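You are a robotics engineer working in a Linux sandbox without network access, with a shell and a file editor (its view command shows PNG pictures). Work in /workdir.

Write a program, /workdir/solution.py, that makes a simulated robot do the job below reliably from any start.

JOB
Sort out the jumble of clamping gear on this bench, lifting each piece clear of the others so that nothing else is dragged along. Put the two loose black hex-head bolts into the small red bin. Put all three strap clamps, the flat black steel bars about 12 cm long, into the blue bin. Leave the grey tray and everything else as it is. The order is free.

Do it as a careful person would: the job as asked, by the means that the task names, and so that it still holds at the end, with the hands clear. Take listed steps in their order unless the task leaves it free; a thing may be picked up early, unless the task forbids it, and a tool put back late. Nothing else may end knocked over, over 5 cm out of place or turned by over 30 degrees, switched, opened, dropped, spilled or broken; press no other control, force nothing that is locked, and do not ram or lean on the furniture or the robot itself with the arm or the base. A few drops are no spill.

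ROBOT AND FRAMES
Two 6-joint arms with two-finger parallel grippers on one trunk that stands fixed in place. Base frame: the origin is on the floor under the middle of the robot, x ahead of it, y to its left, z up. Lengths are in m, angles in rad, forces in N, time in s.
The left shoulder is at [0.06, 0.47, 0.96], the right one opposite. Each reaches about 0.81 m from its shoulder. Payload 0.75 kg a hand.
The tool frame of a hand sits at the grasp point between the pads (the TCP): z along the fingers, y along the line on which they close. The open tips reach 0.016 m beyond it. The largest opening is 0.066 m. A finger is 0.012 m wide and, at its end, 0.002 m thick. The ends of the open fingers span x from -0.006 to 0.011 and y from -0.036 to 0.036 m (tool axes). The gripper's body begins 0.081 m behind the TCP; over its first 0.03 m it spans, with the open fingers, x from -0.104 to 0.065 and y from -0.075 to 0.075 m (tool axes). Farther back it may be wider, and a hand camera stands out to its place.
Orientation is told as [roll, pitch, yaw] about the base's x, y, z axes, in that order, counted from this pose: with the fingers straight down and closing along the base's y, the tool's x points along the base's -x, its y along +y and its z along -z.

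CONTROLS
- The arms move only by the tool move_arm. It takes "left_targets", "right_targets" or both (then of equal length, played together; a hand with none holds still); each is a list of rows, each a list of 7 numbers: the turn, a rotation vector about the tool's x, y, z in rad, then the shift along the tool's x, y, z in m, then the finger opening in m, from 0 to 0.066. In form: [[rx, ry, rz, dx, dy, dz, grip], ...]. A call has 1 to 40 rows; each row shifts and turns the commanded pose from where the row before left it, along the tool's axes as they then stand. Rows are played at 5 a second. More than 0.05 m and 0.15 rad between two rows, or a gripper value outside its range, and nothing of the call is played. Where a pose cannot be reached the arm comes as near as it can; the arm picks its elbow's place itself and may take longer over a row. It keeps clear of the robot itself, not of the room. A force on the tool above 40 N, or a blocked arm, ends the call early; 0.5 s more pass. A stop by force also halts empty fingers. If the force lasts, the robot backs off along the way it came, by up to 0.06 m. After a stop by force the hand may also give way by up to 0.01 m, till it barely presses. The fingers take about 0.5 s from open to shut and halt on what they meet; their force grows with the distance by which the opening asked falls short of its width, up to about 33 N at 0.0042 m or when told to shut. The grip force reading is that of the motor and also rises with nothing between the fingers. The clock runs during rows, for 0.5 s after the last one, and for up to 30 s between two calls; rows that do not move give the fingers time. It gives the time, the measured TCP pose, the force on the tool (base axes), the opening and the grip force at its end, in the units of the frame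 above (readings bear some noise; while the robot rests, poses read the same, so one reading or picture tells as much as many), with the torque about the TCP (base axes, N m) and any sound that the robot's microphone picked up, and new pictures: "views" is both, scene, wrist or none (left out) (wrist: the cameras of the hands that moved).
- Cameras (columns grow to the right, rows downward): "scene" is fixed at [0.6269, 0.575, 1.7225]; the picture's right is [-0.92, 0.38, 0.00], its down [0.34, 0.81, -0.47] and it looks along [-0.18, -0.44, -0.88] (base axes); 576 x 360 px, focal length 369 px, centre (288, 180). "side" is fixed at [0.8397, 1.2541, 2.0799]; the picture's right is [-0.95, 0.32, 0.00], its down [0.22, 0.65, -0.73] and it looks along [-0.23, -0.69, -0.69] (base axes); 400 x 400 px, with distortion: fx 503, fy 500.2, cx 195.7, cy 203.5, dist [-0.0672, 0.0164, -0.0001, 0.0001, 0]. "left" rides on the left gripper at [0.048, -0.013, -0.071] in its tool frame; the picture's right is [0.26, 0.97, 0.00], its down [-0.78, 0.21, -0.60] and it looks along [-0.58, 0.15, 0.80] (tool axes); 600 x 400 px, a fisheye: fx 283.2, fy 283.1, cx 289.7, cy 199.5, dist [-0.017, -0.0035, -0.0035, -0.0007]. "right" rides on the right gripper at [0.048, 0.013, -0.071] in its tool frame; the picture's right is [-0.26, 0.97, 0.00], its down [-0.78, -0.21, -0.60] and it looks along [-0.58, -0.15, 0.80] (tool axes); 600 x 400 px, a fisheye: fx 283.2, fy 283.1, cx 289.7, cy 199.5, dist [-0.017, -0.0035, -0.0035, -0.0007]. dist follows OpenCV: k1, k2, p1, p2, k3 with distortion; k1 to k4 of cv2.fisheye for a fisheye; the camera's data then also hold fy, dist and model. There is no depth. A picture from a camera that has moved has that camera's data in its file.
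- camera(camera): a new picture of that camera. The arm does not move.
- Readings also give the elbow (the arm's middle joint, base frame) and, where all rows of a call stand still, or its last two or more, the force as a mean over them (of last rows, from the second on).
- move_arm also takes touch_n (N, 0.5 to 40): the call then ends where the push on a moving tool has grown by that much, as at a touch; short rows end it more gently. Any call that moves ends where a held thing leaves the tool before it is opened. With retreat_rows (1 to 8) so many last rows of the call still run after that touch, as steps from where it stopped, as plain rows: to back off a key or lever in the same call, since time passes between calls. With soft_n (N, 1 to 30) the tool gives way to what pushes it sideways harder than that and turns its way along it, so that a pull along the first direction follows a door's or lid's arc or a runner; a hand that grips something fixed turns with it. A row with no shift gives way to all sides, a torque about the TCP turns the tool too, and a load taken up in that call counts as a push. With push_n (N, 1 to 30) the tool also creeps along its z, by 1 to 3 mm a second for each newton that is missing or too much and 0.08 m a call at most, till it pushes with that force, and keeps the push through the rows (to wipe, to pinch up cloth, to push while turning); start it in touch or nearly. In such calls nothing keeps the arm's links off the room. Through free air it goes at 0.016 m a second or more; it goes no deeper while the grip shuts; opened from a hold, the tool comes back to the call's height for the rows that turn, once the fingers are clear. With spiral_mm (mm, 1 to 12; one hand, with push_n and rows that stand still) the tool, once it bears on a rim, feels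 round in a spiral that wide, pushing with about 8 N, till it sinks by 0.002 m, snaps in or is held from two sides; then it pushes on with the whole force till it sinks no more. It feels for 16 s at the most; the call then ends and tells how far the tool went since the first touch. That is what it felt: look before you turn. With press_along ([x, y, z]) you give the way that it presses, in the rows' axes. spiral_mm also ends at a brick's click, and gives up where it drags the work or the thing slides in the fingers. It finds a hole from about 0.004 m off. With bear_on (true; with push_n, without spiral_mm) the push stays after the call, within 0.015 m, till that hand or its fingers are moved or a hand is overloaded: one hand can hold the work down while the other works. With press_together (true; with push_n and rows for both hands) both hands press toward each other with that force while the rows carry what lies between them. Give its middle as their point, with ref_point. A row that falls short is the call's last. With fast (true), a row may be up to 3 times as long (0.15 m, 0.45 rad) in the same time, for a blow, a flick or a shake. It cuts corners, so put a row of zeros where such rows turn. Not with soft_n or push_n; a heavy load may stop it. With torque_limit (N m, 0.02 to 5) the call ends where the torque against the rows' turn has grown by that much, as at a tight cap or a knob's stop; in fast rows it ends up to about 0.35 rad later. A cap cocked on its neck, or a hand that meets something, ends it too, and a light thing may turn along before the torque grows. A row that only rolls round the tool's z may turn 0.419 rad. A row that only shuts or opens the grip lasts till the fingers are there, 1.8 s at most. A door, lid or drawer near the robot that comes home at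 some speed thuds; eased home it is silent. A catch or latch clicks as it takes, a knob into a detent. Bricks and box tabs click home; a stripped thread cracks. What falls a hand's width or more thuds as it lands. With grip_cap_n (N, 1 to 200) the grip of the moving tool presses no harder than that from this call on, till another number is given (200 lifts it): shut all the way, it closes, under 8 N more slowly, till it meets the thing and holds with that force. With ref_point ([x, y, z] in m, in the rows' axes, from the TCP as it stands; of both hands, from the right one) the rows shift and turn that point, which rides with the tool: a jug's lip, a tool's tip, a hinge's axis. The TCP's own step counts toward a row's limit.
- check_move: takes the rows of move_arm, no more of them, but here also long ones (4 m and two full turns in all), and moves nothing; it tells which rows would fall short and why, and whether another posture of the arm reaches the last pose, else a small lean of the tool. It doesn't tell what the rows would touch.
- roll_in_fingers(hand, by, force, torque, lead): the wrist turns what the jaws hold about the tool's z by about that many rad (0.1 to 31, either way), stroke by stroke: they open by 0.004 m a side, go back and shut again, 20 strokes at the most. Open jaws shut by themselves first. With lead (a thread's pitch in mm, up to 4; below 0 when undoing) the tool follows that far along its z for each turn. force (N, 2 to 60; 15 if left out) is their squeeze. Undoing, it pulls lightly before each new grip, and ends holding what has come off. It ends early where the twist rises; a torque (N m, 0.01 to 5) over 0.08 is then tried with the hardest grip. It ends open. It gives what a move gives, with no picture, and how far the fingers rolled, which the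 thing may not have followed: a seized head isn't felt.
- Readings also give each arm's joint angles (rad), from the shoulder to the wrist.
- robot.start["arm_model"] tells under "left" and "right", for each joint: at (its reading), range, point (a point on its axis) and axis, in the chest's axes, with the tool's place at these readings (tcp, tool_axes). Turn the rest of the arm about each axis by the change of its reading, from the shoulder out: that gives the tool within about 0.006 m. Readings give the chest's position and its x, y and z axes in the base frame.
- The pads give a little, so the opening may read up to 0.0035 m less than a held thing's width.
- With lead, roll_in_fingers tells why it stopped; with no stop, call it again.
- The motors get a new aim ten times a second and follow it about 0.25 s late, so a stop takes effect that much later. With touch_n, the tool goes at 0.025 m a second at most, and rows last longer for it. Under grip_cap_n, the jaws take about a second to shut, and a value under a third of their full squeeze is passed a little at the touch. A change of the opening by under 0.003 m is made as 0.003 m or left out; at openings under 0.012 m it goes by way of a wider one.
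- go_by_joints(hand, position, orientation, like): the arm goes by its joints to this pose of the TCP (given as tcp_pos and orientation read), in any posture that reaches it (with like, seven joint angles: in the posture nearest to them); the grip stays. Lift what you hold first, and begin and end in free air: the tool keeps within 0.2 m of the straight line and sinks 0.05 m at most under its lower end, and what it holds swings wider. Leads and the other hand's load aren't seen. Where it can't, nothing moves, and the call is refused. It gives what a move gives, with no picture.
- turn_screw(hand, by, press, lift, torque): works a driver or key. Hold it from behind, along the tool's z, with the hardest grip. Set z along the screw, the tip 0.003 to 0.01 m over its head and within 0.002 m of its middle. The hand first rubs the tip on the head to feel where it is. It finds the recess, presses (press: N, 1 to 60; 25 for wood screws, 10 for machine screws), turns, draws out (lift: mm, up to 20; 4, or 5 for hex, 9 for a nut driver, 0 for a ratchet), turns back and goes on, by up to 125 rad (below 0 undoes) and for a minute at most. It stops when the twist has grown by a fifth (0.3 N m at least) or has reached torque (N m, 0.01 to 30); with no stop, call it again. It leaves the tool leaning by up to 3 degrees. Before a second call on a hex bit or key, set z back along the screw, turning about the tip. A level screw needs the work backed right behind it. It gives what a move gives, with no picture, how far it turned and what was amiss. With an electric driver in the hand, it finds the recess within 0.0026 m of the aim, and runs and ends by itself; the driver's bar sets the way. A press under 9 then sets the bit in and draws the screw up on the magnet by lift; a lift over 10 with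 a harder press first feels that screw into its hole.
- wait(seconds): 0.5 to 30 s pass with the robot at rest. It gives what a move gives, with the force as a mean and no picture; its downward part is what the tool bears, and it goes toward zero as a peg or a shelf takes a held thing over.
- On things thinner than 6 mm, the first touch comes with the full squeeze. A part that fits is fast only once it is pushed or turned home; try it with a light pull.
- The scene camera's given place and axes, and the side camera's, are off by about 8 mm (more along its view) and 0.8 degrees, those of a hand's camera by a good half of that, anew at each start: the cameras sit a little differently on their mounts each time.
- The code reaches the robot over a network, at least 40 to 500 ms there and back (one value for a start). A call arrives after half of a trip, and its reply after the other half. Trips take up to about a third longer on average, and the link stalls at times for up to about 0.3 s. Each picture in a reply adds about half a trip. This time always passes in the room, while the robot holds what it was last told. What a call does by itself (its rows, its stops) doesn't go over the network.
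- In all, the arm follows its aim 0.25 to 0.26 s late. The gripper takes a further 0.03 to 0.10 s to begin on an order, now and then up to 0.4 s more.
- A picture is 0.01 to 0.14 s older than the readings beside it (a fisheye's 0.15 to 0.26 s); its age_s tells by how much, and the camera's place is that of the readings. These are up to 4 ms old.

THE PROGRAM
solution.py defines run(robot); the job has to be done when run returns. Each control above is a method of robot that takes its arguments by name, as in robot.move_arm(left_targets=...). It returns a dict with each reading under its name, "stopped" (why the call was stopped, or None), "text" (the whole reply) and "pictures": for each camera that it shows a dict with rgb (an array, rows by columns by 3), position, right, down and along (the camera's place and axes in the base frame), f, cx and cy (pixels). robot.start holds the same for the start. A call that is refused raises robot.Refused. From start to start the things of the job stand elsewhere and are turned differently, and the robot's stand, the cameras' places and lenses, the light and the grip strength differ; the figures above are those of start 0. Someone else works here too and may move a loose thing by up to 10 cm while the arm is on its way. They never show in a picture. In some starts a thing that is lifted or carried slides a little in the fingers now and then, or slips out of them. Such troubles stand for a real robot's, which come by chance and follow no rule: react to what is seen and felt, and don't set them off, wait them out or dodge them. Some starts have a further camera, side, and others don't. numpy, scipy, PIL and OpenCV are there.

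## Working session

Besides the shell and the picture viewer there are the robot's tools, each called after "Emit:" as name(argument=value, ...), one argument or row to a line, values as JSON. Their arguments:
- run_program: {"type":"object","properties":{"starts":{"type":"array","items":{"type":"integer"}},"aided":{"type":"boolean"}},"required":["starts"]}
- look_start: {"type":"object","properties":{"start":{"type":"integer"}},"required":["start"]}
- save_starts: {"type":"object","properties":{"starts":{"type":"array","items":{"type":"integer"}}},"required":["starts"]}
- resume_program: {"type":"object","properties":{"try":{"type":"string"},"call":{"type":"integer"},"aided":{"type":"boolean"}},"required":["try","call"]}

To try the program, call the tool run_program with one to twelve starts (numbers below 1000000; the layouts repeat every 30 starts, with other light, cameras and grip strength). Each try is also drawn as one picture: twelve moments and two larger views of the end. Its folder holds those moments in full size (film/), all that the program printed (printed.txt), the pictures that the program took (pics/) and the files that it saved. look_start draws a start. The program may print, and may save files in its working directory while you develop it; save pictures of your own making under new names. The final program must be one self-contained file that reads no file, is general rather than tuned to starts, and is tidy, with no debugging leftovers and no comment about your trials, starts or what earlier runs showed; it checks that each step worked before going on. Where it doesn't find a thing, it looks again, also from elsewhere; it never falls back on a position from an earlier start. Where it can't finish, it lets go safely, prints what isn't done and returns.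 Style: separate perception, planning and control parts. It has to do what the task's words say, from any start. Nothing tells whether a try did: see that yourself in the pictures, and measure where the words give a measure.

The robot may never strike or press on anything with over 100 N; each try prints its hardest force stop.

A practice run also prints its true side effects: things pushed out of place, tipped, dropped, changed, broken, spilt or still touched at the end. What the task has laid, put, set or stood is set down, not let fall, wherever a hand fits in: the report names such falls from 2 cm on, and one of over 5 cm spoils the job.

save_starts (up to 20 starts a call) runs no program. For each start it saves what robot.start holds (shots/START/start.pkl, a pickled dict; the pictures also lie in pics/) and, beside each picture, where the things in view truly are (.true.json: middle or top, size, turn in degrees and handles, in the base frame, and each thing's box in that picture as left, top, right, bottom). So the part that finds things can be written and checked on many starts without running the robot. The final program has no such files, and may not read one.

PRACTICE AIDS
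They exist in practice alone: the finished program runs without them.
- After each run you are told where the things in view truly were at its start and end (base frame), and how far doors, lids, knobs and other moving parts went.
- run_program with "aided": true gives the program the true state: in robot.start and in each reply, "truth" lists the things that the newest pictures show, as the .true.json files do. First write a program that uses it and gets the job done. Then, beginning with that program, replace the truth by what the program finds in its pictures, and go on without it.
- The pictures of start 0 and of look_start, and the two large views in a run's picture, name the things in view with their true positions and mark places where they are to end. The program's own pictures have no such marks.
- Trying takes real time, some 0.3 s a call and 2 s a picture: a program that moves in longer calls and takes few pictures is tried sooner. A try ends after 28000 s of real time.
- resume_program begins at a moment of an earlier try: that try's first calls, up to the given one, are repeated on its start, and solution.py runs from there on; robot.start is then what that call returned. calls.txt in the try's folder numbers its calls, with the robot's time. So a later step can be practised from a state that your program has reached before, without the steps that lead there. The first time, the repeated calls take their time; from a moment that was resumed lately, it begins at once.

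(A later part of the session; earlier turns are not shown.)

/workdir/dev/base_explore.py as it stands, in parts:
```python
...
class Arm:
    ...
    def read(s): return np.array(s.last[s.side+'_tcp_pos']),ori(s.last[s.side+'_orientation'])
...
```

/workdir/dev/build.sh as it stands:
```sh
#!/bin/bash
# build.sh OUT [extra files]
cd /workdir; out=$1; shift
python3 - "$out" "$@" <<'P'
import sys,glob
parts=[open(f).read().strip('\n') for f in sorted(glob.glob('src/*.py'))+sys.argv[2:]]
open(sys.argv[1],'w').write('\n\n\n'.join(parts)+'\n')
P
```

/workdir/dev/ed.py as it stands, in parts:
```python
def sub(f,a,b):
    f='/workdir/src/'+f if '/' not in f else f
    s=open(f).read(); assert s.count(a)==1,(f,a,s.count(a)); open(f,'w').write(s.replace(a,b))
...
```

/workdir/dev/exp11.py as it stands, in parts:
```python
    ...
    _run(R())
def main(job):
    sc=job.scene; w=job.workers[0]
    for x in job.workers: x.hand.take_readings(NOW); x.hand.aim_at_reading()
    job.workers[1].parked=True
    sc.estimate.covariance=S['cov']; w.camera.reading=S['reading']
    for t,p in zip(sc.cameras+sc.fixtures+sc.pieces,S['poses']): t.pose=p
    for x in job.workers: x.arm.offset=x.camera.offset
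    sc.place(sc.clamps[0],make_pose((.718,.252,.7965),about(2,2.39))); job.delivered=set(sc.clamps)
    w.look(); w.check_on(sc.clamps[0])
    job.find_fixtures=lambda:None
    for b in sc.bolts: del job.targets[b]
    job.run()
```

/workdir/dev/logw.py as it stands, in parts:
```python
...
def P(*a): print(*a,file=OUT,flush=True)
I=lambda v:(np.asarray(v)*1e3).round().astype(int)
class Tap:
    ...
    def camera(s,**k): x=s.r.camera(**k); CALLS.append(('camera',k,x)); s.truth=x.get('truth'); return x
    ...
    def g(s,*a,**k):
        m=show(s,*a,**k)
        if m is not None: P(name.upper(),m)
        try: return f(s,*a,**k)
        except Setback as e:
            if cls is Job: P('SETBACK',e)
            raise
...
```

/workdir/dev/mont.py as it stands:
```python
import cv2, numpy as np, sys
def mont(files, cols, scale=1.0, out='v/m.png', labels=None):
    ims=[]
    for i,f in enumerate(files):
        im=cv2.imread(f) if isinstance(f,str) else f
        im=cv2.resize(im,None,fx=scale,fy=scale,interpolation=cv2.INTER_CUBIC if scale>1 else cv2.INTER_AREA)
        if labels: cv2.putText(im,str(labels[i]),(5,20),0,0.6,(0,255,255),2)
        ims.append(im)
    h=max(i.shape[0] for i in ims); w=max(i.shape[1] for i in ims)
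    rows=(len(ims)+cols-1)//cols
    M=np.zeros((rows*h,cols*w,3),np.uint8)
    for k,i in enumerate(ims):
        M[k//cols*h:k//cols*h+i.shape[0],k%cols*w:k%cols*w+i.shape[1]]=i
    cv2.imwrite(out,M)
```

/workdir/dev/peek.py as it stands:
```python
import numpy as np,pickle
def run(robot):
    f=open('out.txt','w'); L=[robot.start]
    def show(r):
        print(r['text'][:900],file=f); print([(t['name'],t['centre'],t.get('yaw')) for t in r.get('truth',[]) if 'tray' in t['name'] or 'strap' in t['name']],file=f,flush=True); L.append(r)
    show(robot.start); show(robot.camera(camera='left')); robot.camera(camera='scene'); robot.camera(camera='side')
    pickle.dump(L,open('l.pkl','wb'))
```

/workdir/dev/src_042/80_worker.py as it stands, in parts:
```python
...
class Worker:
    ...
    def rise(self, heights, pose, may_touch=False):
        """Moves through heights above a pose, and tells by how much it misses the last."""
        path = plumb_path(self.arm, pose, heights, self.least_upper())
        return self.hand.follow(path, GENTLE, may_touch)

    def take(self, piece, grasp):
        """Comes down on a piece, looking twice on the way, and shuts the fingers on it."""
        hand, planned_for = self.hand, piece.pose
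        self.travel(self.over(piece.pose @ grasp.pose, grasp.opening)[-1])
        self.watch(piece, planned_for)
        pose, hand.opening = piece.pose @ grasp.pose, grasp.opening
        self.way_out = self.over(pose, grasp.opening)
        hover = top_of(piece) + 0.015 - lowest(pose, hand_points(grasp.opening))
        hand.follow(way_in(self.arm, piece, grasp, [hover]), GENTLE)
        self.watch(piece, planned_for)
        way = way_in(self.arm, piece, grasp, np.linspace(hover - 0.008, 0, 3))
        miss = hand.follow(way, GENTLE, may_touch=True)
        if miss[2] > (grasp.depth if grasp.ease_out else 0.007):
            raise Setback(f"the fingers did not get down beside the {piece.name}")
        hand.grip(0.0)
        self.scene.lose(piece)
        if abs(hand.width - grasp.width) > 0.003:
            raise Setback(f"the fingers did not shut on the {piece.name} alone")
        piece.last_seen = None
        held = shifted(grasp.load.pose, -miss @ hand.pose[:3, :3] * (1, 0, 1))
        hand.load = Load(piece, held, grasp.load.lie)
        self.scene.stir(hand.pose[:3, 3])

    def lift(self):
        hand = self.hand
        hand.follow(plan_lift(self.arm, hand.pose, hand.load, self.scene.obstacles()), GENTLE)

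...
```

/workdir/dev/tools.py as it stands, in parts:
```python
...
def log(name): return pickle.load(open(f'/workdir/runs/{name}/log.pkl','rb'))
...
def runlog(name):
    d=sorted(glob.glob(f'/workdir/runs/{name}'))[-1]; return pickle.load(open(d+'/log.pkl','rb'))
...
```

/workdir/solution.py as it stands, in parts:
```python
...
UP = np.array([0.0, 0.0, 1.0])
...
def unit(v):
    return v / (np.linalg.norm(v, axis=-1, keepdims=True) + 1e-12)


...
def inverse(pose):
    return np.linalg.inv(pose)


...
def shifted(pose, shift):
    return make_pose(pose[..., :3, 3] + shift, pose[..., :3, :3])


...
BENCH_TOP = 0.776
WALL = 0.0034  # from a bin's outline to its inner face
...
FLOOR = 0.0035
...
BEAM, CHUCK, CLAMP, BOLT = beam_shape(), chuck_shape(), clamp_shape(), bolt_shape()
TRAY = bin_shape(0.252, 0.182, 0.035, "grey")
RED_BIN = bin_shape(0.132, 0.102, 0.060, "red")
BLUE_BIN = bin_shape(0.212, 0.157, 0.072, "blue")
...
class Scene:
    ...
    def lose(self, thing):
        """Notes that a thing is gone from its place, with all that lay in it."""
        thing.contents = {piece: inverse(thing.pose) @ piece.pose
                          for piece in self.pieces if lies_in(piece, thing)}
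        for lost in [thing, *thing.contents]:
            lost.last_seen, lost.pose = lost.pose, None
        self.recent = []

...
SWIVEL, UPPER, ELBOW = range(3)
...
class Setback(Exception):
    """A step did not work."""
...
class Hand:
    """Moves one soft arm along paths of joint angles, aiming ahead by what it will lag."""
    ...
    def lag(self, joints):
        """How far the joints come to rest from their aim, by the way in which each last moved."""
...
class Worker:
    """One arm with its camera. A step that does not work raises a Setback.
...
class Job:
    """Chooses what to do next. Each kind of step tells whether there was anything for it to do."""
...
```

Emit:
resume_program(
  try="042_start233",
  call=60,
  aided=true,
)

```text
start 233: the program ran to its end; ended at 232 s after 3 calls; force stops 0; side effects: strap shown is still touched; report tray is still touched; picture: runs/044_start233/film.png
truly, at the start (base frame, m): long hex bolt middle [0.425, -0.135, 0.791], turned -120.0 degrees; reject bin middle [0.418, -0.419, 0.806], turned 126.0 degrees; long hex bolt middle [0.488, -0.13, 0.791], turned -70.0 degrees; strap clamp middle [0.474, 0.047, 0.799], turned 180.0 degrees; parts bin middle [0.655, 0.259, 0.812], turned 2.0 degrees; strap clamp middle [0.425, -0.026, 0.799], turned -90.0 degrees; strap clamp middle [0.488, -0.026, 0.799], turned -90.0 degrees; report tray middle [0.455, -0.06, 0.793], turned -90.0 degrees; first bench front tapping arm lower bar middle [0.343, -0.05, 1.335], turned to -0.0 degrees (shut 9.0, open -56.0); first bench front tapping arm elbow middle [0.559, -0.155, 1.24], turned to -0.0 degrees (shut -64.0, open 236.0); first bench front tapping arm gas spring rod middle [0.504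, -0.066, 1.283], turned to -0.0 degrees (shut -80.0, open 80.0); empty tap holder middle [0.445, 0.34, 0.813], turned 180.0 degrees; empty tap holder middle [0.04, 0.099, 1.273], turned -180.0 degrees; first bench front tapping arm gas spring middle [0.413, -0.021, 1.385], slid to -0.0 (shut -0.12, open 0.12); first bench front tapping arm housing middle [0.707, 0.095, 1.095], turned to 0.0 degrees (shut -110.0, open 110.0); first bench front tapping arm chuck middle [0.04, 0.099, 1.31], turned to -0.0 degrees (shut 0.0, open 360.0)
truly, at the end (base frame, m): long hex bolt middle [0.425, -0.137, 0.791], turned -121.0 degrees; reject bin middle [0.418, -0.419, 0.806], turned 126.0 degrees; long hex bolt middle [0.488, -0.132, 0.791], turned -70.0 degrees; strap clamp middle [0.474, 0.05, 0.799], turned 180.0 degrees; parts bin middle [0.651, 0.26, 0.812], turned 4.0 degrees; strap clamp middle [0.618, 0.281, 0.799], turned -77.0 degrees; strap clamp middle [0.656, 0.291, 0.799], turned -87.0 degrees; report tray middle [0.455, -0.063, 0.793], turned -90.0 degrees; shop rag middle [0.667, -0.051, 0.787], its own corners [[0.715, -0.018, 0.777], [0.635, -0.061, 0.777], [0.57, -0.09, 0.777], [0.742, -0.1, 0.777]], 49% lying open; setting block middle [0.675, -0.39, 0.802], turned -132.0 degrees; shop rag middle [0.667, -0.259, 0.789], its own corners [[0.706, -0.19, 0.787], [0.62, -0.242, 0.777], [0.695, -0.33, 0.777], [0.611, -0.247, 0.777]], 40% lying open; empty tap holder middle [0.445, 0.34, 0.813], turned 180.0 degrees; first bench rear tapping arm housing middle [0.67, -0.62, 1.095], turned to 0.0 degrees (shut -110.0, open 110.0); first bench front tapping arm housing middle [0.707, 0.095, 1.095], turned to 0.0 degrees (shut -110.0, open 110.0); adjustable wrench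 middle [0.787, -0.227, 0.784], turned -140.0 degrees; first bench front tapping arm elbow middle [0.559, -0.155, 1.24], turned to -0.0 degrees (shut -64.0, open 236.0)
truly, parts that move: first bench front tapping arm lower bar turns from 9 (shut) to -56 (open) degrees: -0 at the start, -0 to -0 on the way, -0 at the end; first bench front tapping arm elbow turns from -64 (shut) to 236 (open) degrees: -0 at the start, -0 to -0 on the way, -0 at the end; first bench front tapping arm gas spring rod turns from -80 (shut) to 80 (open) degrees: -0 at the start, -0 to -0 on the way, -0 at the end; first bench front tapping arm gas spring slides from -120 (shut) to 120 (open) mm: -0 at the start, -0 to -0 on the way, -0 at the end; first bench front tapping arm housing turns from -110 (shut) to 110 (open) degrees: 0 at the start, 0 to 0 on the way, 0 at the end; first bench front tapping arm chuck turns from 0 (shut) to 360 (open) degrees: -0 at the start, -0 to -0 on the way, -0 at the end; first bench rear tapping arm housing turns from -110 (shut) to 110 (open) degrees: 0 at the start, 0 to 0 on the way, 0 at the end; first bench right drawer slides from 0 (shut) to 380 (open) mm: 0 at the start, 0 to 0 on the way, 0 at the end
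```

Emit:
resume_program(
  try="042_start233",
  call=62,
  aided=true,
)

```text
start 233: the program ran to its end; ended at 235 s after 3 calls; force stops 0; side effects: strap shown is still touched; report tray is still touched; picture: runs/045_start233/film.png
truly, at the start (base frame, m): long hex bolt middle [0.425, -0.135, 0.791], turned -120.0 degrees; reject bin middle [0.418, -0.419, 0.806], turned 126.0 degrees; long hex bolt middle [0.488, -0.13, 0.791], turned -70.0 degrees; strap clamp middle [0.474, 0.047, 0.799], turned 180.0 degrees; parts bin middle [0.655, 0.259, 0.812], turned 2.0 degrees; strap clamp middle [0.425, -0.026, 0.799], turned -90.0 degrees; strap clamp middle [0.488, -0.026, 0.799], turned -90.0 degrees; report tray middle [0.455, -0.06, 0.793], turned -90.0 degrees; first bench front tapping arm lower bar middle [0.343, -0.05, 1.335], turned to -0.0 degrees (shut 9.0, open -56.0); first bench front tapping arm elbow middle [0.559, -0.155, 1.24], turned to -0.0 degrees (shut -64.0, open 236.0); first bench front tapping arm gas spring rod middle [0.504, -0.066, 1.283], turned to -0.0 degrees (shut -80.0, open 80.0); empty tap holder middle [0.445, 0.34, 0.813], turned 180.0 degrees; empty tap holder middle [0.04, 0.099, 1.273], turned -180.0 degrees; first bench front tapping arm gas spring middle [0.413, -0.021, 1.385], slid to -0.0 (shut -0.12, open 0.12); first bench front tapping arm housing middle [0.707, 0.095, 1.095], turned to 0.0 degrees (shut -110.0, open 110.0); first bench front tapping arm chuck middle [0.04, 0.099, 1.31], turned to -0.0 degrees (shut 0.0, open 360.0)
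truly, at the end (base frame, m): long hex bolt middle [0.424, -0.153, 0.791], turned -121.0 degrees; reject bin middle [0.418, -0.419, 0.806], turned 126.0 degrees; long hex bolt middle [0.486, -0.149, 0.791], turned -70.0 degrees; strap clamp middle [0.473, 0.037, 0.799], turned 179.0 degrees; parts bin middle [0.651, 0.26, 0.812], turned 4.0 degrees; strap clamp middle [0.618, 0.281, 0.799], turned -77.0 degrees; strap clamp middle [0.656, 0.291, 0.799], turned -87.0 degrees; report tray middle [0.454, -0.076, 0.793], turned -90.0 degrees; shop rag middle [0.667, -0.051, 0.787], its own corners [[0.715, -0.018, 0.777], [0.635, -0.061, 0.777], [0.57, -0.09, 0.777], [0.742, -0.1, 0.777]], 49% lying open; setting block middle [0.675, -0.39, 0.802], turned -132.0 degrees; shop rag middle [0.667, -0.259, 0.789], its own corners [[0.706, -0.19, 0.787], [0.62, -0.242, 0.777], [0.695, -0.33, 0.777], [0.611, -0.247, 0.777]], 40% lying open; empty tap holder middle [0.445, 0.34, 0.813], turned 180.0 degrees; first bench rear tapping arm housing middle [0.67, -0.62, 1.095], turned to 0.0 degrees (shut -110.0, open 110.0); first bench front tapping arm housing middle [0.707, 0.095, 1.095], turned to 0.0 degrees (shut -110.0, open 110.0); adjustable wrench middle [0.787, -0.227, 0.784], turned -140.0 degrees; first bench front tapping arm elbow middle [0.559, -0.155, 1.24], turned to -0.0 degrees (shut -64.0, open 236.0)
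truly, parts that move: first bench front tapping arm lower bar turns from 9 (shut) to -56 (open) degrees: -0 at the start, -0 to -0 on the way, -0 at the end; first bench front tapping arm elbow turns from -64 (shut) to 236 (open) degrees: -0 at the start, -0 to -0 on the way, -0 at the end; first bench front tapping arm gas spring rod turns from -80 (shut) to 80 (open) degrees: -0 at the start, -0 to -0 on the way, -0 at the end; first bench front tapping arm gas spring slides from -120 (shut) to 120 (open) mm: -0 at the start, -0 to -0 on the way, -0 at the end; first bench front tapping arm housing turns from -110 (shut) to 110 (open) degrees: 0 at the start, 0 to 0 on the way, 0 at the end; first bench front tapping arm chuck turns from 0 (shut) to 360 (open) degrees: -0 at the start, -0 to -0 on the way, -0 at the end; first bench rear tapping arm housing turns from -110 (shut) to 110 (open) degrees: 0 at the start, 0 to 0 on the way, 0 at the end
```

```bash
cd /workdir && cp solution.py dev/peek.py; cp dev/safe_042.py solution.py; for d in runs/044* runs/045*; do echo == $d; grep -v '^right\|^chest' $d/out.txt; ls $d/pics; done
```

```text
== runs/044_start233
t: 229.6
left_tcp_pos: [0.4689, 0.0473, 0.8252]
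left_orientation: [-0.209, 0.461, 3.007]
left_contact_force: [1.0, -4.4, 7.7]
left_mean force: [-0.79, -0.36, 6.55]
left_moment: [0.32, 0.15, 0.22]
left_gripper_width: 0.0226
left_grasp_force: 31.4
left_joint angles: [0.96, 0.89, 0.0, 1.03, -0.538, 1.122, -2.054]
left_elbow: [0.215, 0.249, 1.1031]
left joints allow a turn about the tool's z of: [0.873, -5.061]
[('strap clamp', [0.474, 0.05, 0.799], 180.0), ('strap clamp', [0.618, 0.281, 0.799], -77.0), ('strap clamp', [0.656, 0.291, 0.799], -87.0), ('report tray', [0.455, -0.063, 0.793], -90.0)]
taken
[('strap clamp', [0.474, 0.05, 0.799], 180.0), ('strap clamp', [0.618, 0.281, 0.799], -77.0), ('strap clamp', [0.656, 0.291, 0.799], -87.0), ('report tray', [0.455, -0.063, 0.793], -90.0)]
082_left.json
082_left.png
083_scene.json
083_scene.png
084_side.json
084_side.png
== runs/045_start233
t: 232.8
left_tcp_pos: [0.468, 0.0345, 0.8264]
left_orientation: [-0.215, 0.452, 3.014]
left_contact_force: [-11.7, 18.6, -1.0]
left_moment: [0.11, 0.27, 0.29]
left_gripper_width: 0.0226
left_grasp_force: 32.3
left_joint angles: [0.972, 0.942, 0.0, 0.92, -0.52, 1.19, -2.072]
left_elbow: [0.216, 0.2399, 1.0878]
left joints allow a turn about the tool's z of: [0.873, -5.061]
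[('strap clamp', [0.473, 0.037, 0.799], 180.0), ('strap clamp', [0.618, 0.281, 0.799], -77.0), ('strap clamp', [0.656, 0.291, 0.799], -87.0), ('report tray', [0.454, -0.076, 0.794], -90.0)]
taken
[('strap clamp', [0.473, 0.037, 0.799], 180.0), ('strap clamp', [0.618, 0.281, 0.799], -77.0), ('strap clamp', [0.656, 0.291, 0.799], -87.0), ('report tray', [0.454, -0.076, 0.794], -90.0)]
084_left.json
084_left.png
085_scene.json
085_scene.png
086_side.json
086_side.png
```

```bash
cd /workdir && md5sum solution.py dev/safe_042.py
export OMP_NUM_THREADS=1; cat > dev/z2.py <<'E'
from tools import *
import collections
W=collections.Counter()
for f in sorted(glob.glob('/workdir/runs/0*/log.pkl'))[-45:]:
    name=f.split('/')[-2]; L,C=runlog(name); prev=1
    for i,(k,a,r) in enumerate(C):
        if k!='move': continue
        key=[x for x in a if x.endswith('_targets')][0]; s=key.split('_')[0]; g=a[key][-1][-1]
        if g==0 and prev>0:
            w=r[s+'_gripper_width']; W[round(w*1e4)]+=1
            if prev<.033 and w>.018: print(name,i,w,r[s+'_tcp_pos'],'%.1fs'%(r['t']-C[i-1][2]['t']))
        prev=g
print(sorted(W.items()))
print(CLAMP.low,CLAMP.high,TRAY.height,FLOOR,WALL,BENCH_TOP,CLAMP.waist,BOLT.waist,CLAMP.lies[:,2,3],RED_BIN.height,BLUE_BIN.height)
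E
PYTHONPATH=dev:$PYTHONPATH python3 dev/z2.py; grep -n "RELEASE_PLAY\|GRIP_POINT =" src/*.py
```

```text
e71ec0ad8f33b8e4b951f1573ef1ebdf  solution.py
e71ec0ad8f33b8e4b951f1573ef1ebdf  dev/safe_042.py
016_start2 67 0.02 [0.4199, 0.1045, 0.8202] 1.5s
016_start35 53 0.0197 [0.3132, 0.1552, 0.8204] 1.4s
016_start8 69 0.0198 [0.5201, 0.0528, 0.824] 1.5s
017_start48 65 0.0198 [0.5173, 0.0516, 0.8248] 1.4s
017_start5 56 0.0197 [0.3146, 0.1548, 0.8229] 1.4s
017_start8 90 0.0201 [0.5149, 0.0525, 0.8233] 1.4s
018_start18 66 0.0196 [0.5153, 0.0513, 0.8253] 1.4s
018_start38 59 0.0197 [0.518, 0.0509, 0.8217] 1.4s
018_start38 73 0.0197 [0.5195, 0.0497, 0.8186] 1.4s
018_start4 85 0.0198 [0.4677, 0.0821, 0.8113] 1.5s
018_start8 60 0.0198 [0.5176, 0.0519, 0.8221] 1.5s
020_start104 57 0.0203 [0.4189, 0.1464, 0.8257] 1.6s
020_start109 56 0.02 [0.4666, 0.1038, 0.82] 1.5s
020_start91 57 0.0198 [0.4191, 0.1476, 0.8231] 1.4s
020_start96 54 0.0203 [0.4757, 0.0929, 0.8259] 1.4s
020_start97 57 0.0204 [0.4261, 0.0955, 0.8221] 1.6s
020_start99 56 0.0203 [0.4762, 0.1415, 0.8237] 1.5s
020_start99 70 0.0197 [0.475, 0.1277, 0.8127] 1.5s
021_start106 60 0.0201 [0.466, 0.107, 0.8256] 1.4s
021_start110 74 0.0198 [0.4683, 0.0942, 0.8264] 1.7s
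021_start111 56 0.0198 [0.4617, 0.1024, 0.8201] 1.8s
021_start113 84 0.0197 [0.4688, 0.0434, 0.8277] 1.5s
021_start129 59 0.0197 [0.463, 0.1343, 0.8246] 1.6s
021_start95 62 0.0199 [0.3142, 0.1517, 0.8183] 1.4s
026_start114 56 0.0202 [0.4187, 0.0888, 0.8251] 1.4s
026_start115 66 0.0201 [0.4601, 0.0324, 0.8277] 1.4s
026_start116 70 0.0198 [0.4054, 0.0871, 0.8245] 1.5s
026_start117 60 0.0196 [0.4094, 0.0864, 0.8268] 1.7s
026_start125 63 0.0197 [0.3143, 0.1552, 0.8212] 1.6s
026_start159 73 0.0203 [0.4641, 0.1326, 0.8203] 1.5s
031_start209 62 0.0197 [0.4696, 0.052, 0.8235] 1.4s
032_start208 60 0.0198 [0.4118, 0.0878, 0.8256] 1.4s
032_start209 63 0.0197 [0.47, 0.0513, 0.8242] 1.5s
032_start95 97 0.02 [0.315, 0.1514, 0.8187] 1.4s
037_start228 59 0.0198 [0.516, 0.0508, 0.8248] 1.4s
043_start233 58 0.0197 [0.4682, 0.0432, 0.8278] 1.7s
[(146, 17), (147, 26), (148, 35), (149, 10), (150, 5), (151, 5), (152, 1), (196, 7), (197, 39), (198, 49), (199, 7), (200, 7), (201, 10), (202, 10), (203, 10), (204, 1), (205, 1), (206, 1), (207, 2), (208, 3), (209, 2), (213, 1), (214, 1)]
[-0.059 -0.009 -0.018] [0.065 0.009 0.022] 0.035 0.0035 0.0034 0.776 [[ 0.    -0.01  -0.018]
 [ 0.    -0.01   0.02 ]
 [ 0.     0.01  -0.018]
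 [ 0.     0.01   0.02 ]] [[-0.027 -0.007 -0.005]
 [-0.027 -0.007  0.005]
 [-0.027  0.007 -0.005]
 [-0.027  0.007  0.005]
 [ 0.037 -0.007 -0.005]
 [ 0.037 -0.007  0.005]
 [ 0.037  0.007 -0.005]
 [ 0.037  0.007  0.005]] [0.021 0.013 0.013] 0.06 0.072
src/20_models.py:10:GRIP_POINT = np.array([0.003, 0.0, 0.009])  # the middle of the pads, in the tool's frame
src/66_place.py:8:RELEASE_PLAY = 0.011  # by how much the fingers open to let go
src/66_place.py:96:    points = hand_points(width + RELEASE_PLAY / 2, load)
src/80_worker.py:181:            hand.grip(hand.width + RELEASE_PLAY)
```

```bash
cd /workdir && export OMP_NUM_THREADS=1 && grep -c "def shut_on" src/80_worker.py; PYTHONPATH=dev:$PYTHONPATH python3 - <<'E'
from ed import *
sub('src/80_worker.py','''        hand.grip(0.0)
        self.scene.lose(piece)
        if abs(hand.width - grasp.width) > 0.003:
            raise Setback(f"the fingers did not shut on the {piece.name} alone")
        piece.last_seen = None
''','''        self.scene.lose(piece)
        if not self.shut(grasp):
            raise Setback(f"the fingers did not shut on the {piece.name} alone")
        piece.last_seen = None
''')
sub('src/80_worker.py','''    def lift(self):
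''','''    def shut(self, grasp):
        """Shuts the fingers, and tells whether what they hold is as wide as the piece.

        While a shallow grasp also catches the rim beside the piece, it is made a little higher.
        """
        hand, pose, tolerance = self.hand, self.hand.pose, max(0.002, 0.075 * grasp.width)
        hand.grip(0.0)
        for height in (0.002, 0.004, 0.006, 0.008):
            if grasp.ease_out and hand.width > grasp.width + tolerance:
                hand.grip(grasp.opening)
                self.rise([height], pose, may_touch=True)
                hand.grip(0.0)
        return abs(hand.width - grasp.width) <= tolerance

    def lift(self):
''')
E
cat > dev/exp12.py <<'E'

_wi=way_in; BAD=[1]
def way_in(arm,piece,grasp,heights):
    if grasp.ease_out and len(heights)>1 and BAD:
        BAD.pop(); g=copy.copy(grasp); p=piece.pose@grasp.pose
        p=shifted(p,-np.sign(grasp.ease_out)*.007*unit(p[:3,1]*(1,1,0))-.003*UP); g.pose=inverse(piece.pose)@p; P('BAD',grasp.width)
        return _wi(arm,piece,g,[heights[0]+.006,*heights])
    return _wi(arm,piece,grasp,heights)
_g=Hand.grip
def grip(s,o):
    _g(s,o); P('    grip',round(o,4),s.width,I(s.pose[:3,3]))
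Hand.grip=grip
_ch=Job.choose
def choose(s):
    if len(s.targets)==5:
        tr=s.scene.tray.pose; c=max(s.scene.clamps,key=lambda c:c.pose[1,3]); s.targets={c:s.scene.blue_bin}
    return _ch(s)
Job.choose=choose
E
dev/build.sh solution.py dev/logw.py dev/exp12.py; grep -n "def take(" -A42 src/80_worker.py
```

```text
0
74:    def take(self, piece, grasp):
75-        """Comes down on a piece, looking twice on the way, and shuts the fingers on it."""
76-        hand, planned_for = self.hand, piece.pose
77-        self.travel(self.over(piece.pose @ grasp.pose, grasp.opening)[-1])
78-        self.watch(piece, planned_for)
79-        pose, hand.opening = piece.pose @ grasp.pose, grasp.opening
80-        self.way_out = self.over(pose, grasp.opening)
81-        hover = top_of(piece) + 0.015 - lowest(pose, hand_points(grasp.opening))
82-        hand.follow(way_in(self.arm, piece, grasp, [hover]), GENTLE)
83-        self.watch(piece, planned_for)
84-        way = way_in(self.arm, piece, grasp, np.linspace(hover - 0.008, 0, 3))
85-        miss = hand.follow(way, GENTLE, may_touch=True)
86-        if miss[2] > (grasp.depth if grasp.ease_out else 0.007):
87-            raise Setback(f"the fingers did not get down beside the {piece.name}")
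88-        self.scene.lose(piece)
89-        if not self.shut(grasp):
90-            raise Setback(f"the fingers did not shut on the {piece.name} alone")
91-        piece.last_seen = None
92-        held = shifted(grasp.load.pose, -miss @ hand.pose[:3, :3] * (1, 0, 1))
93-        hand.load = Load(piece, held, grasp.load.lie)
94-        self.scene.stir(hand.pose[:3, 3])
95-
96-    def shut(self, grasp):
97-        """Shuts the fingers, and tells whether what they hold is as wide as the piece.
98-
99-        While a shallow grasp also catches the rim beside the piece, it is made a little higher.
100-        """
101-        hand, pose, tolerance = self.hand, self.hand.pose, max(0.002, 0.075 * grasp.width)
102-        hand.grip(0.0)
103-        for height in (0.002, 0.004, 0.006, 0.008):
104-            if grasp.ease_out and hand.width > grasp.width + tolerance:
105-                hand.grip(grasp.opening)
106-                self.rise([height], pose, may_touch=True)
107-                hand.grip(0.0)
108-        return abs(hand.width - grasp.width) <= tolerance
109-
110-    def lift(self):
111-        hand = self.hand
112-        hand.follow(plan_lift(self.arm, hand.pose, hand.load, self.scene.obstacles()), GENTLE)
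113-
114-    def feel_down(self, pose):
115-        """Lowers the load through a pose until it rests, and tells how far above that pose it does.
116-
```

Emit:
run_program(
  starts=[233,228,232],
  aided=true,
)

```text
start 233: the program ran to its end; ended at 90 s after 14 calls; force stops 0; side effects: none; picture: runs/046_start233/film.png
truly, at the start (base frame, m): long hex bolt middle [0.425, -0.135, 0.791], turned -120.0 degrees; reject bin middle [0.418, -0.419, 0.806], turned 126.0 degrees; long hex bolt middle [0.488, -0.13, 0.791], turned -70.0 degrees; strap clamp middle [0.474, 0.047, 0.799], turned 180.0 degrees; parts bin middle [0.655, 0.259, 0.812], turned 2.0 degrees; strap clamp middle [0.425, -0.026, 0.799], turned -90.0 degrees; strap clamp middle [0.488, -0.026, 0.799], turned -90.0 degrees; report tray middle [0.455, -0.06, 0.793], turned -90.0 degrees; first bench front tapping arm lower bar middle [0.343, -0.05, 1.335], turned to -0.0 degrees (shut 9.0, open -56.0); first bench front tapping arm elbow middle [0.559, -0.155, 1.24], turned to -0.0 degrees (shut -64.0, open 236.0); first bench front tapping arm gas spring rod middle [0.504, -0.066, 1.283], turned to -0.0 degrees (shut -80.0, open 80.0); empty tap holder middle [0.445, 0.34, 0.813], turned 180.0 degrees; empty tap holder middle [0.04, 0.099, 1.273], turned -180.0 degrees; first bench front tapping arm gas spring middle [0.413, -0.021, 1.385], slid to -0.0 (shut -0.12, open 0.12); first bench front tapping arm housing middle [0.707, 0.095, 1.095], turned to 0.0 degrees (shut -110.0, open 110.0); first bench front tapping arm chuck middle [0.04, 0.099, 1.31], turned to -0.0 degrees (shut 0.0, open 360.0)
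truly, at the end (base frame, m): long hex bolt middle [0.425, -0.135, 0.791], turned -120.0 degrees; reject bin middle [0.418, -0.419, 0.806], turned 126.0 degrees; long hex bolt middle [0.488, -0.13, 0.791], turned -70.0 degrees; strap clamp middle [0.474, 0.046, 0.799], turned 180.0 degrees; parts bin middle [0.655, 0.259, 0.812], turned 2.0 degrees; strap clamp middle [0.425, -0.026, 0.799], turned -90.0 degrees; strap clamp middle [0.488, -0.026, 0.799], turned -90.0 degrees; empty tap holder middle [0.445, 0.34, 0.813], turned 180.0 degrees; setting block middle [0.675, -0.39, 0.802], turned -132.0 degrees; shop rag middle [0.667, -0.259, 0.789], its own corners [[0.706, -0.19, 0.787], [0.62, -0.242, 0.777], [0.695, -0.33, 0.777], [0.611, -0.247, 0.777]], 40% lying open; first bench rear tapping arm housing middle [0.67, -0.62, 1.095], turned to 0.0 degrees (shut -110.0, open 110.0); report tray middle [0.455, -0.06, 0.793], turned -90.0 degrees; adjustable wrench middle [0.787, -0.227, 0.784], turned -140.0 degrees; first bench front tapping arm elbow middle [0.559, -0.155, 1.24], turned to -0.0 degrees (shut -64.0, open 236.0); first bench rear tapping arm power switch middle [0.768, -0.499, 1.19], turned to 0.0 degrees (shut 0.0, open 90.0); first bench front tapping arm housing middle [0.707, 0.095, 1.095], turned to 0.0 degrees (shut -110.0, open 110.0)
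truly, parts that move: first bench front tapping arm lower bar turns from 9 (shut) to -56 (open) degrees: -0 at the start, -0 to -0 on the way, -0 at the end; first bench front tapping arm elbow turns from -64 (shut) to 236 (open) degrees: -0 at the start, -0 to -0 on the way, -0 at the end; first bench front tapping arm gas spring rod turns from -80 (shut) to 80 (open) degrees: -0 at the start, -0 to -0 on the way, -0 at the end; first bench front tapping arm gas spring slides from -120 (shut) to 120 (open) mm: -0 at the start, -0 to -0 on the way, -0 at the end; first bench front tapping arm housing turns from -110 (shut) to 110 (open) degrees: 0 at the start, 0 to 0 on the way, 0 at the end; first bench front tapping arm chuck turns from 0 (shut) to 360 (open) degrees: -0 at the start, -0 to -0 on the way, -0 at the end; first bench rear tapping arm housing turns from -110 (shut) to 110 (open) degrees: 0 at the start, 0 to 0 on the way, 0 at the end; first bench right drawer slides from 0 (shut) to 380 (open) mm: 0 at the start, 0 to 0 on the way, 0 at the end
Setback: the fingers did not get down beside the strap clamp
Not done: a strap clamp is not seen in the blue bin.

start 228: the program ran to its end; ended at 89 s after 15 calls; force stops 5, the hardest at 40 N; side effects: none; picture: runs/046_start228/film.png
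truly, at the start (base frame, m): long hex bolt middle [0.475, -0.135, 0.791], turned -120.0 degrees; reject bin middle [0.506, -0.372, 0.806], turned 137.0 degrees; long hex bolt middle [0.538, -0.13, 0.791], turned -70.0 degrees; strap clamp middle [0.524, 0.047, 0.799], turned 180.0 degrees; parts bin middle [0.704, 0.229, 0.812], turned 138.0 degrees; strap clamp middle [0.475, -0.026, 0.799], turned -90.0 degrees; strap clamp middle [0.538, -0.026, 0.799], turned -90.0 degrees; empty tap holder middle [0.09, 0.099, 1.273], turned -180.0 degrees; first bench front tapping arm lower bar middle [0.393, -0.05, 1.335], turned to -0.0 degrees (shut 9.0, open -56.0); first bench front tapping arm chuck middle [0.09, 0.099, 1.31], turned to -0.0 degrees (shut 0.0, open 360.0); first bench front tapping arm gas spring rod middle [0.554, -0.066, 1.283], turned to -0.0 degrees (shut -80.0, open 80.0); first bench front tapping arm elbow middle [0.609, -0.155, 1.24], turned to -0.0 degrees (shut -64.0, open 236.0); first bench front tapping arm gas spring middle [0.463, -0.021, 1.385], slid to -0.0 (shut -0.12, open 0.12); first bench front tapping arm upper bar middle [0.397, -0.051, 1.431], turned to -0.0 degrees (shut -61.0, open 14.0); report tray middle [0.505, -0.06, 0.793], turned -90.0 degrees; empty tap holder middle [0.495, 0.34, 0.813], turned 180.0 degrees
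truly, at the end (base frame, m): long hex bolt middle [0.475, -0.135, 0.791], turned -120.0 degrees; reject bin middle [0.506, -0.372, 0.806], turned 137.0 degrees; long hex bolt middle [0.538, -0.13, 0.791], turned -70.0 degrees; strap clamp middle [0.524, 0.047, 0.799], turned 180.0 degrees; parts bin middle [0.704, 0.229, 0.812], turned 138.0 degrees; strap clamp middle [0.475, -0.026, 0.799], turned -90.0 degrees; strap clamp middle [0.538, -0.026, 0.799], turned -90.0 degrees; empty tap holder middle [0.495, 0.34, 0.813], turned 180.0 degrees; setting block middle [0.725, -0.39, 0.802], turned -132.0 degrees; shop rag middle [0.717, -0.259, 0.789], its own corners [[0.756, -0.19, 0.787], [0.67, -0.242, 0.777], [0.745, -0.33, 0.777], [0.661, -0.247, 0.777]], 40% lying open; first bench right drawer middle [0.55, -0.266, 0.602], slid to 0.0 (shut 0.0, open 0.38); first bench rear tapping arm housing middle [0.72, -0.62, 1.095], turned to 0.0 degrees (shut -110.0, open 110.0); report tray middle [0.505, -0.06, 0.793], turned -90.0 degrees; first bench left drawer middle [0.55, 0.166, 0.602], slid to 0.0 (shut 0.0, open 0.38); first bench front tapping arm elbow middle [0.609, -0.155, 1.24], turned to -0.0 degrees (shut -64.0, open 236.0); adjustable wrench middle [0.837, -0.227, 0.784], turned -140.0 degrees
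truly, parts that move: first bench front tapping arm lower bar turns from 9 (shut) to -56 (open) degrees: -0 at the start, -0 to -0 on the way, -0 at the end; first bench front tapping arm chuck turns from 0 (shut) to 360 (open) degrees: -0 at the start, -0 to -0 on the way, -0 at the end; first bench front tapping arm gas spring rod turns from -80 (shut) to 80 (open) degrees: -0 at the start, -0 to -0 on the way, -0 at the end; first bench front tapping arm elbow turns from -64 (shut) to 236 (open) degrees: -0 at the start, -0 to -0 on the way, -0 at the end; first bench front tapping arm gas spring slides from -120 (shut) to 120 (open) mm: -0 at the start, -0 to -0 on the way, -0 at the end; first bench front tapping arm upper bar turns from -61 (shut) to 14 (open) degrees: -0 at the start, -0 to -0 on the way, -0 at the end; first bench rear tapping arm housing turns from -110 (shut) to 110 (open) degrees: 0 at the start, 0 to 0 on the way, 0 at the end; first bench right drawer slides from 0 (shut) to 380 (open) mm: 0 at the start, 0 to 0 on the way, 0 at the end
Setback: the strap clamp is not where it was seen before
ForceStop: stopped in row 21 (left hand): the force on the tool passed its limit at 40 N (the readings are from after the stop); the commanded pose is now the measured one
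Not done: a strap clamp is not seen in the blue bin.

start 232: the program ran to its end; ended at 52 s after 6 calls; force stops 0; side effects: none; picture: runs/046_start232/film.png
truly, at the start (base frame, m): long hex bolt middle [0.375, -0.035, 0.791], turned -120.0 degrees; reject bin middle [0.369, -0.274, 0.806], turned -133.0 degrees; long hex bolt middle [0.438, -0.03, 0.791], turned -70.0 degrees; strap clamp middle [0.424, 0.147, 0.799], turned 180.0 degrees; parts bin middle [0.601, 0.325, 0.812], turned -32.0 degrees; strap clamp middle [0.375, 0.074, 0.799], turned -90.0 degrees; strap clamp middle [0.438, 0.074, 0.799], turned -90.0 degrees; first bench front tapping arm elbow middle [0.509, -0.055, 1.24], turned to -0.0 degrees (shut -64.0, open 236.0); report tray middle [0.405, 0.04, 0.793], turned -90.0 degrees; first bench front tapping arm housing middle [0.657, 0.195, 1.095], turned to 0.0 degrees (shut -110.0, open 110.0); first bench front tapping arm gas spring rod middle [0.454, 0.034, 1.283], turned to -0.0 degrees (shut -80.0, open 80.0); empty tap holder middle [0.395, 0.44, 0.813], turned 180.0 degrees; first bench front tapping arm lower bar middle [0.293, 0.05, 1.335], turned to -0.0 degrees (shut 9.0, open -56.0); shop rag middle [0.617, -0.159, 0.789], its own corners [[0.656, -0.09, 0.787], [0.57, -0.142, 0.777], [0.645, -0.23, 0.777], [0.561, -0.147, 0.777]], 40% lying open; first bench front tapping arm gas spring middle [0.363, 0.079, 1.385], slid to -0.0 (shut -0.12, open 0.12); shop rag middle [0.617, 0.049, 0.787], its own corners [[0.665, 0.082, 0.777], [0.585, 0.039, 0.777], [0.52, 0.01, 0.777], [0.692, 0.0, 0.777]], 49% lying open
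truly, at the end (base frame, m): long hex bolt middle [0.375, -0.035, 0.791], turned -120.0 degrees; reject bin middle [0.369, -0.274, 0.806], turned -133.0 degrees; long hex bolt middle [0.438, -0.03, 0.791], turned -70.0 degrees; strap clamp middle [0.424, 0.147, 0.799], turned 180.0 degrees; parts bin middle [0.601, 0.325, 0.812], turned -32.0 degrees; strap clamp middle [0.375, 0.074, 0.799], turned -90.0 degrees; strap clamp middle [0.438, 0.074, 0.799], turned -90.0 degrees; empty tap holder middle [0.395, 0.44, 0.813], turned 180.0 degrees; setting block middle [0.625, -0.29, 0.802], turned -132.0 degrees; first bench rear tapping arm housing middle [0.62, -0.52, 1.095], turned to 0.0 degrees (shut -110.0, open 110.0); shop rag middle [0.617, -0.159, 0.789], its own corners [[0.656, -0.09, 0.787], [0.57, -0.142, 0.777], [0.645, -0.23, 0.777], [0.561, -0.147, 0.777]], 40% lying open; first bench front tapping arm housing middle [0.657, 0.195, 1.095], turned to 0.0 degrees (shut -110.0, open 110.0); first bench left drawer middle [0.45, 0.266, 0.602], slid to 0.0 (shut 0.0, open 0.38); first bench front tapping arm power switch middle [0.733, 0.33, 1.19], turned to 0.0 degrees (shut 0.0, open 90.0); first bench right drawer middle [0.45, -0.166, 0.602], slid to 0.0 (shut 0.0, open 0.38); adjustable wrench middle [0.737, -0.127, 0.784], turned -140.0 degrees
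truly, parts that move: first bench front tapping arm elbow turns from -64 (shut) to 236 (open) degrees: -0 at the start, -0 to -0 on the way, -0 at the end; first bench front tapping arm housing turns from -110 (shut) to 110 (open) degrees: 0 at the start, 0 to 0 on the way, 0 at the end; first bench front tapping arm gas spring rod turns from -80 (shut) to 80 (open) degrees: -0 at the start, -0 to -0 on the way, -0 at the end; first bench front tapping arm lower bar turns from 9 (shut) to -56 (open) degrees: -0 at the start, -0 to -0 on the way, -0 at the end; first bench front tapping arm gas spring slides from -120 (shut) to 120 (open) mm: -0 at the start, -0 to -0 on the way, -0 at the end; first bench rear tapping arm housing turns from -110 (shut) to 110 (open) degrees: 0 at the start, 0 to 0 on the way, 0 at the end; first bench left drawer slides from 0 (shut) to 380 (open) mm: 0 at the start, 0 to 0 on the way, 0 at the end; first bench rear tapping arm power switch turns from 0 (shut) to 90 (open) degrees: 0 at the start, 0 to 0 on the way, 0 at the end
Not done: a strap clamp is not seen in the blue bin.
```

```bash
cd /workdir && dev/build.sh solution.py; for d in runs/046_*; do echo == $d; cut -c1-130 $d/out.txt | awk '/TAKE s/{n++} /DELIVER/{exit} n>=1' | grep -v "look\|cand" | head -60; done
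```

```text
== runs/046_start228
TAKE s0 [526  58 797] -179 cost 18.5 [32 16  0] lean [0.   0.24]
    l c8 t68 q [-678 1237  303] e [  3  27 -32  -1  15  -5] mm [ 2  1 -7] F 2 w 0.066
LOSE s0
PLACE s0 [516  57 797] -178
SETBACK the strap clamp is not where it was seen before
TAKE s0 [515  57 797] -178 cost 14.2 [32 16  0] lean [ 0.   -0.24]
  STOP 13 stopped in row 21 (left hand): the force on the tool passed its limit at 40 N (the readings are from after the stop); th
SETBACK stopped in row 21 (left hand): the force on the tool passed its limit at 40 N (the readings are from after the stop); the 
    l c15 t89 q [-145  419 1506] e [  5  -1   6 -16 -11  13] mm [ 0 -1 -1] F 19 w 0.066
END 174s real 40s cpu
== runs/046_start232
== runs/046_start233
TAKE s1 [476  48 796] 0 cost 15.8 [32 16  0] lean [-0.21  0.24]
    l c7 t68 q [-735 1219  337] e [  0  17 -32  -2  19  -2] mm [ 0 -1  0] F 7 w 0.066
    l c9 t70 q [-728 1208  444] e [  1   6 -15  -1  10   5] mm [1 0 1] F 17 w 0.032
    l c11 t73 q [-732 1222  520] e [ -3 -12  -3   0  -1  -5] mm [ 1 -3  8] F 13 w 0.032
SETBACK the fingers did not get down beside the strap clamp
    l c12 t76 q [-730 1197  377] e [-1  6 -7 -4  0 -3] mm [ 0 -2 -1] F 8 w 0.032
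    l c14 t90 q [-138  420 1509] e [ 12   0   9 -15 -11  22] mm [ 0  2 -2] F 14 w 0.066
END 177s real 39s cpu
```

```bash
cd /workdir
cat > dev/exp13.py <<'E'

def run(robot):
    st=dict(pickle.load(open('/workdir/shots/23/start.pkl','rb'))); st.update({k:v for k,v in robot.start.items() if k.startswith('left')})
    class R:
        start=st; Refused=robot.Refused; camera=staticmethod(robot.camera); move_arm=staticmethod(robot.move_arm)
    h=Hand(R(),'left'); h.arm.offset=np.array([2,2,-2,-69,35,45])*1e-3; h.opening=.032
    h.heading[[UPPER,ELBOW]]=1; h.aim=h.joints-h.lag(h.joints)
    w=Worker(h,None,None)
    class G: width=.0198; opening=.032; ease_out=.017
    def T(): P([(t['name'][:6],t['centre']) for t in robot.camera(camera='left')['truth'] if 'tray' in t['name'] or 'strap' in t['name']])
    g=h.grip
    def grip(o): g(o); P('    grip',o,h.width,I(h.pose[:3,3]))
    h.grip=grip
    P(w.shut(G)); T()
    pose=shifted(h.pose,.017*unit(h.pose[:3,1]*(1,1,0))); w.rise([.008],h.pose); w.rise([.008],pose); T()
E
python3 - <<'E'
s=open('/workdir/dev/exp12.py').read()
s=s[:s.index('_ch=Job.choose')]+'''def main(job):
    for b in job.scene.bolts: del job.targets[b]
    job.run()
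'''
open('/workdir/dev/exp12.py','w').write(s.replace('*.007*','*.008*'))
E
dev/build.sh solution.py dev/logw.py dev/exp13.py
```

```text
(no output)
```

Emit:
resume_program(
  try="042_start233",
  call=59,
  aided=true,
)

```text
start 233: the program ran to its end; ended at 248 s after 11 calls; force stops 0; side effects: strap shown is still touched; picture: runs/047_start233/film.png
truly, at the start (base frame, m): long hex bolt middle [0.425, -0.135, 0.791], turned -120.0 degrees; reject bin middle [0.418, -0.419, 0.806], turned 126.0 degrees; long hex bolt middle [0.488, -0.13, 0.791], turned -70.0 degrees; strap clamp middle [0.474, 0.047, 0.799], turned 180.0 degrees; parts bin middle [0.655, 0.259, 0.812], turned 2.0 degrees; strap clamp middle [0.425, -0.026, 0.799], turned -90.0 degrees; strap clamp middle [0.488, -0.026, 0.799], turned -90.0 degrees; report tray middle [0.455, -0.06, 0.793], turned -90.0 degrees; first bench front tapping arm lower bar middle [0.343, -0.05, 1.335], turned to -0.0 degrees (shut 9.0, open -56.0); first bench front tapping arm elbow middle [0.559, -0.155, 1.24], turned to -0.0 degrees (shut -64.0, open 236.0); first bench front tapping arm gas spring rod middle [0.504, -0.066, 1.283], turned to -0.0 degrees (shut -80.0, open 80.0); empty tap holder middle [0.445, 0.34, 0.813], turned 180.0 degrees; empty tap holder middle [0.04, 0.099, 1.273], turned -180.0 degrees; first bench front tapping arm gas spring middle [0.413, -0.021, 1.385], slid to -0.0 (shut -0.12, open 0.12); first bench front tapping arm housing middle [0.707, 0.095, 1.095], turned to 0.0 degrees (shut -110.0, open 110.0); first bench front tapping arm chuck middle [0.04, 0.099, 1.31], turned to -0.0 degrees (shut 0.0, open 360.0)
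truly, at the end (base frame, m): long hex bolt middle [0.425, -0.136, 0.791], turned -120.0 degrees; reject bin middle [0.418, -0.419, 0.806], turned 126.0 degrees; long hex bolt middle [0.488, -0.131, 0.791], turned -70.0 degrees; strap clamp middle [0.471, 0.041, 0.8], turned -179.0 degrees; parts bin middle [0.651, 0.26, 0.812], turned 4.0 degrees; strap clamp middle [0.618, 0.281, 0.799], turned -77.0 degrees; strap clamp middle [0.656, 0.291, 0.799], turned -87.0 degrees; report tray middle [0.454, -0.062, 0.793], turned -90.0 degrees; shop rag middle [0.667, -0.051, 0.787], its own corners [[0.715, -0.018, 0.777], [0.635, -0.061, 0.777], [0.57, -0.09, 0.777], [0.742, -0.1, 0.777]], 49% lying open; setting block middle [0.675, -0.39, 0.802], turned -132.0 degrees; shop rag middle [0.667, -0.259, 0.789], its own corners [[0.706, -0.19, 0.787], [0.62, -0.242, 0.777], [0.695, -0.33, 0.777], [0.611, -0.247, 0.777]], 40% lying open; empty tap holder middle [0.445, 0.34, 0.813], turned 180.0 degrees; first bench rear tapping arm housing middle [0.67, -0.62, 1.095], turned to 0.0 degrees (shut -110.0, open 110.0); first bench front tapping arm housing middle [0.707, 0.095, 1.095], turned to 0.0 degrees (shut -110.0, open 110.0); adjustable wrench middle [0.787, -0.227, 0.784], turned -140.0 degrees; first bench front tapping arm elbow middle [0.559, -0.155, 1.24], turned to -0.0 degrees (shut -64.0, open 236.0)
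truly, parts that move: first bench front tapping arm lower bar turns from 9 (shut) to -56 (open) degrees: -0 at the start, -0 to -0 on the way, -0 at the end; first bench front tapping arm elbow turns from -64 (shut) to 236 (open) degrees: -0 at the start, -0 to -0 on the way, -0 at the end; first bench front tapping arm gas spring rod turns from -80 (shut) to 80 (open) degrees: -0 at the start, -0 to -0 on the way, -0 at the end; first bench front tapping arm gas spring slides from -120 (shut) to 120 (open) mm: -0 at the start, -0 to -0 on the way, -0 at the end; first bench front tapping arm housing turns from -110 (shut) to 110 (open) degrees: 0 at the start, 0 to 0 on the way, 0 at the end; first bench front tapping arm chuck turns from 0 (shut) to 360 (open) degrees: -0 at the start, -0 to -0 on the way, -0 at the end; first bench rear tapping arm housing turns from -110 (shut) to 110 (open) degrees: 0 at the start, 0 to 0 on the way, 0 at the end; first bench right drawer slides from 0 (shut) to 380 (open) mm: 0 at the start, 0 to 0 on the way, 0 at the end
```

```bash
cd /workdir && dev/build.sh solution.py; cut -c1-200 runs/047_*/out.txt
```

```text
    grip 0.0 0.0226 [471  49 823]
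    grip 0.032 0.0325 [471  49 822]
    l c-1 t233 q [-959 1085  838] e [ 1  5  4  1  2 -4] mm [-1  2 -4] F 14 w 0.0325
    grip 0.0 0.0227 [468  50 822]
    grip 0.032 0.0328 [468  50 824]
    l c-1 t242 q [-961 1077  832] e [-1 -1 -1  0 -1 -9] mm [ 0 -1  1] F 11 w 0.0328
    grip 0.0 0.0198 [470  48 829]
True
[('strap ', [0.473, 0.05, 0.799]), ('strap ', [0.618, 0.281, 0.799]), ('strap ', [0.656, 0.291, 0.799]), ('report', [0.455, -0.062, 0.793])]
    l c-1 t246 q [-959 1076  829] e [ 2 11  4 -6 -8 -5] mm [-1  1 -8] F 11 w 0.0198
    l c-1 t247 q [-973 1124  733] e [  5  -5  31   0  -4 -13] mm [-2  8 -7] F 19 w 0.0197
[('strap ', [0.471, 0.041, 0.8]), ('strap ', [0.618, 0.281, 0.799]), ('strap ', [0.656, 0.291, 0.799]), ('report', [0.454, -0.062, 0.793])]
```

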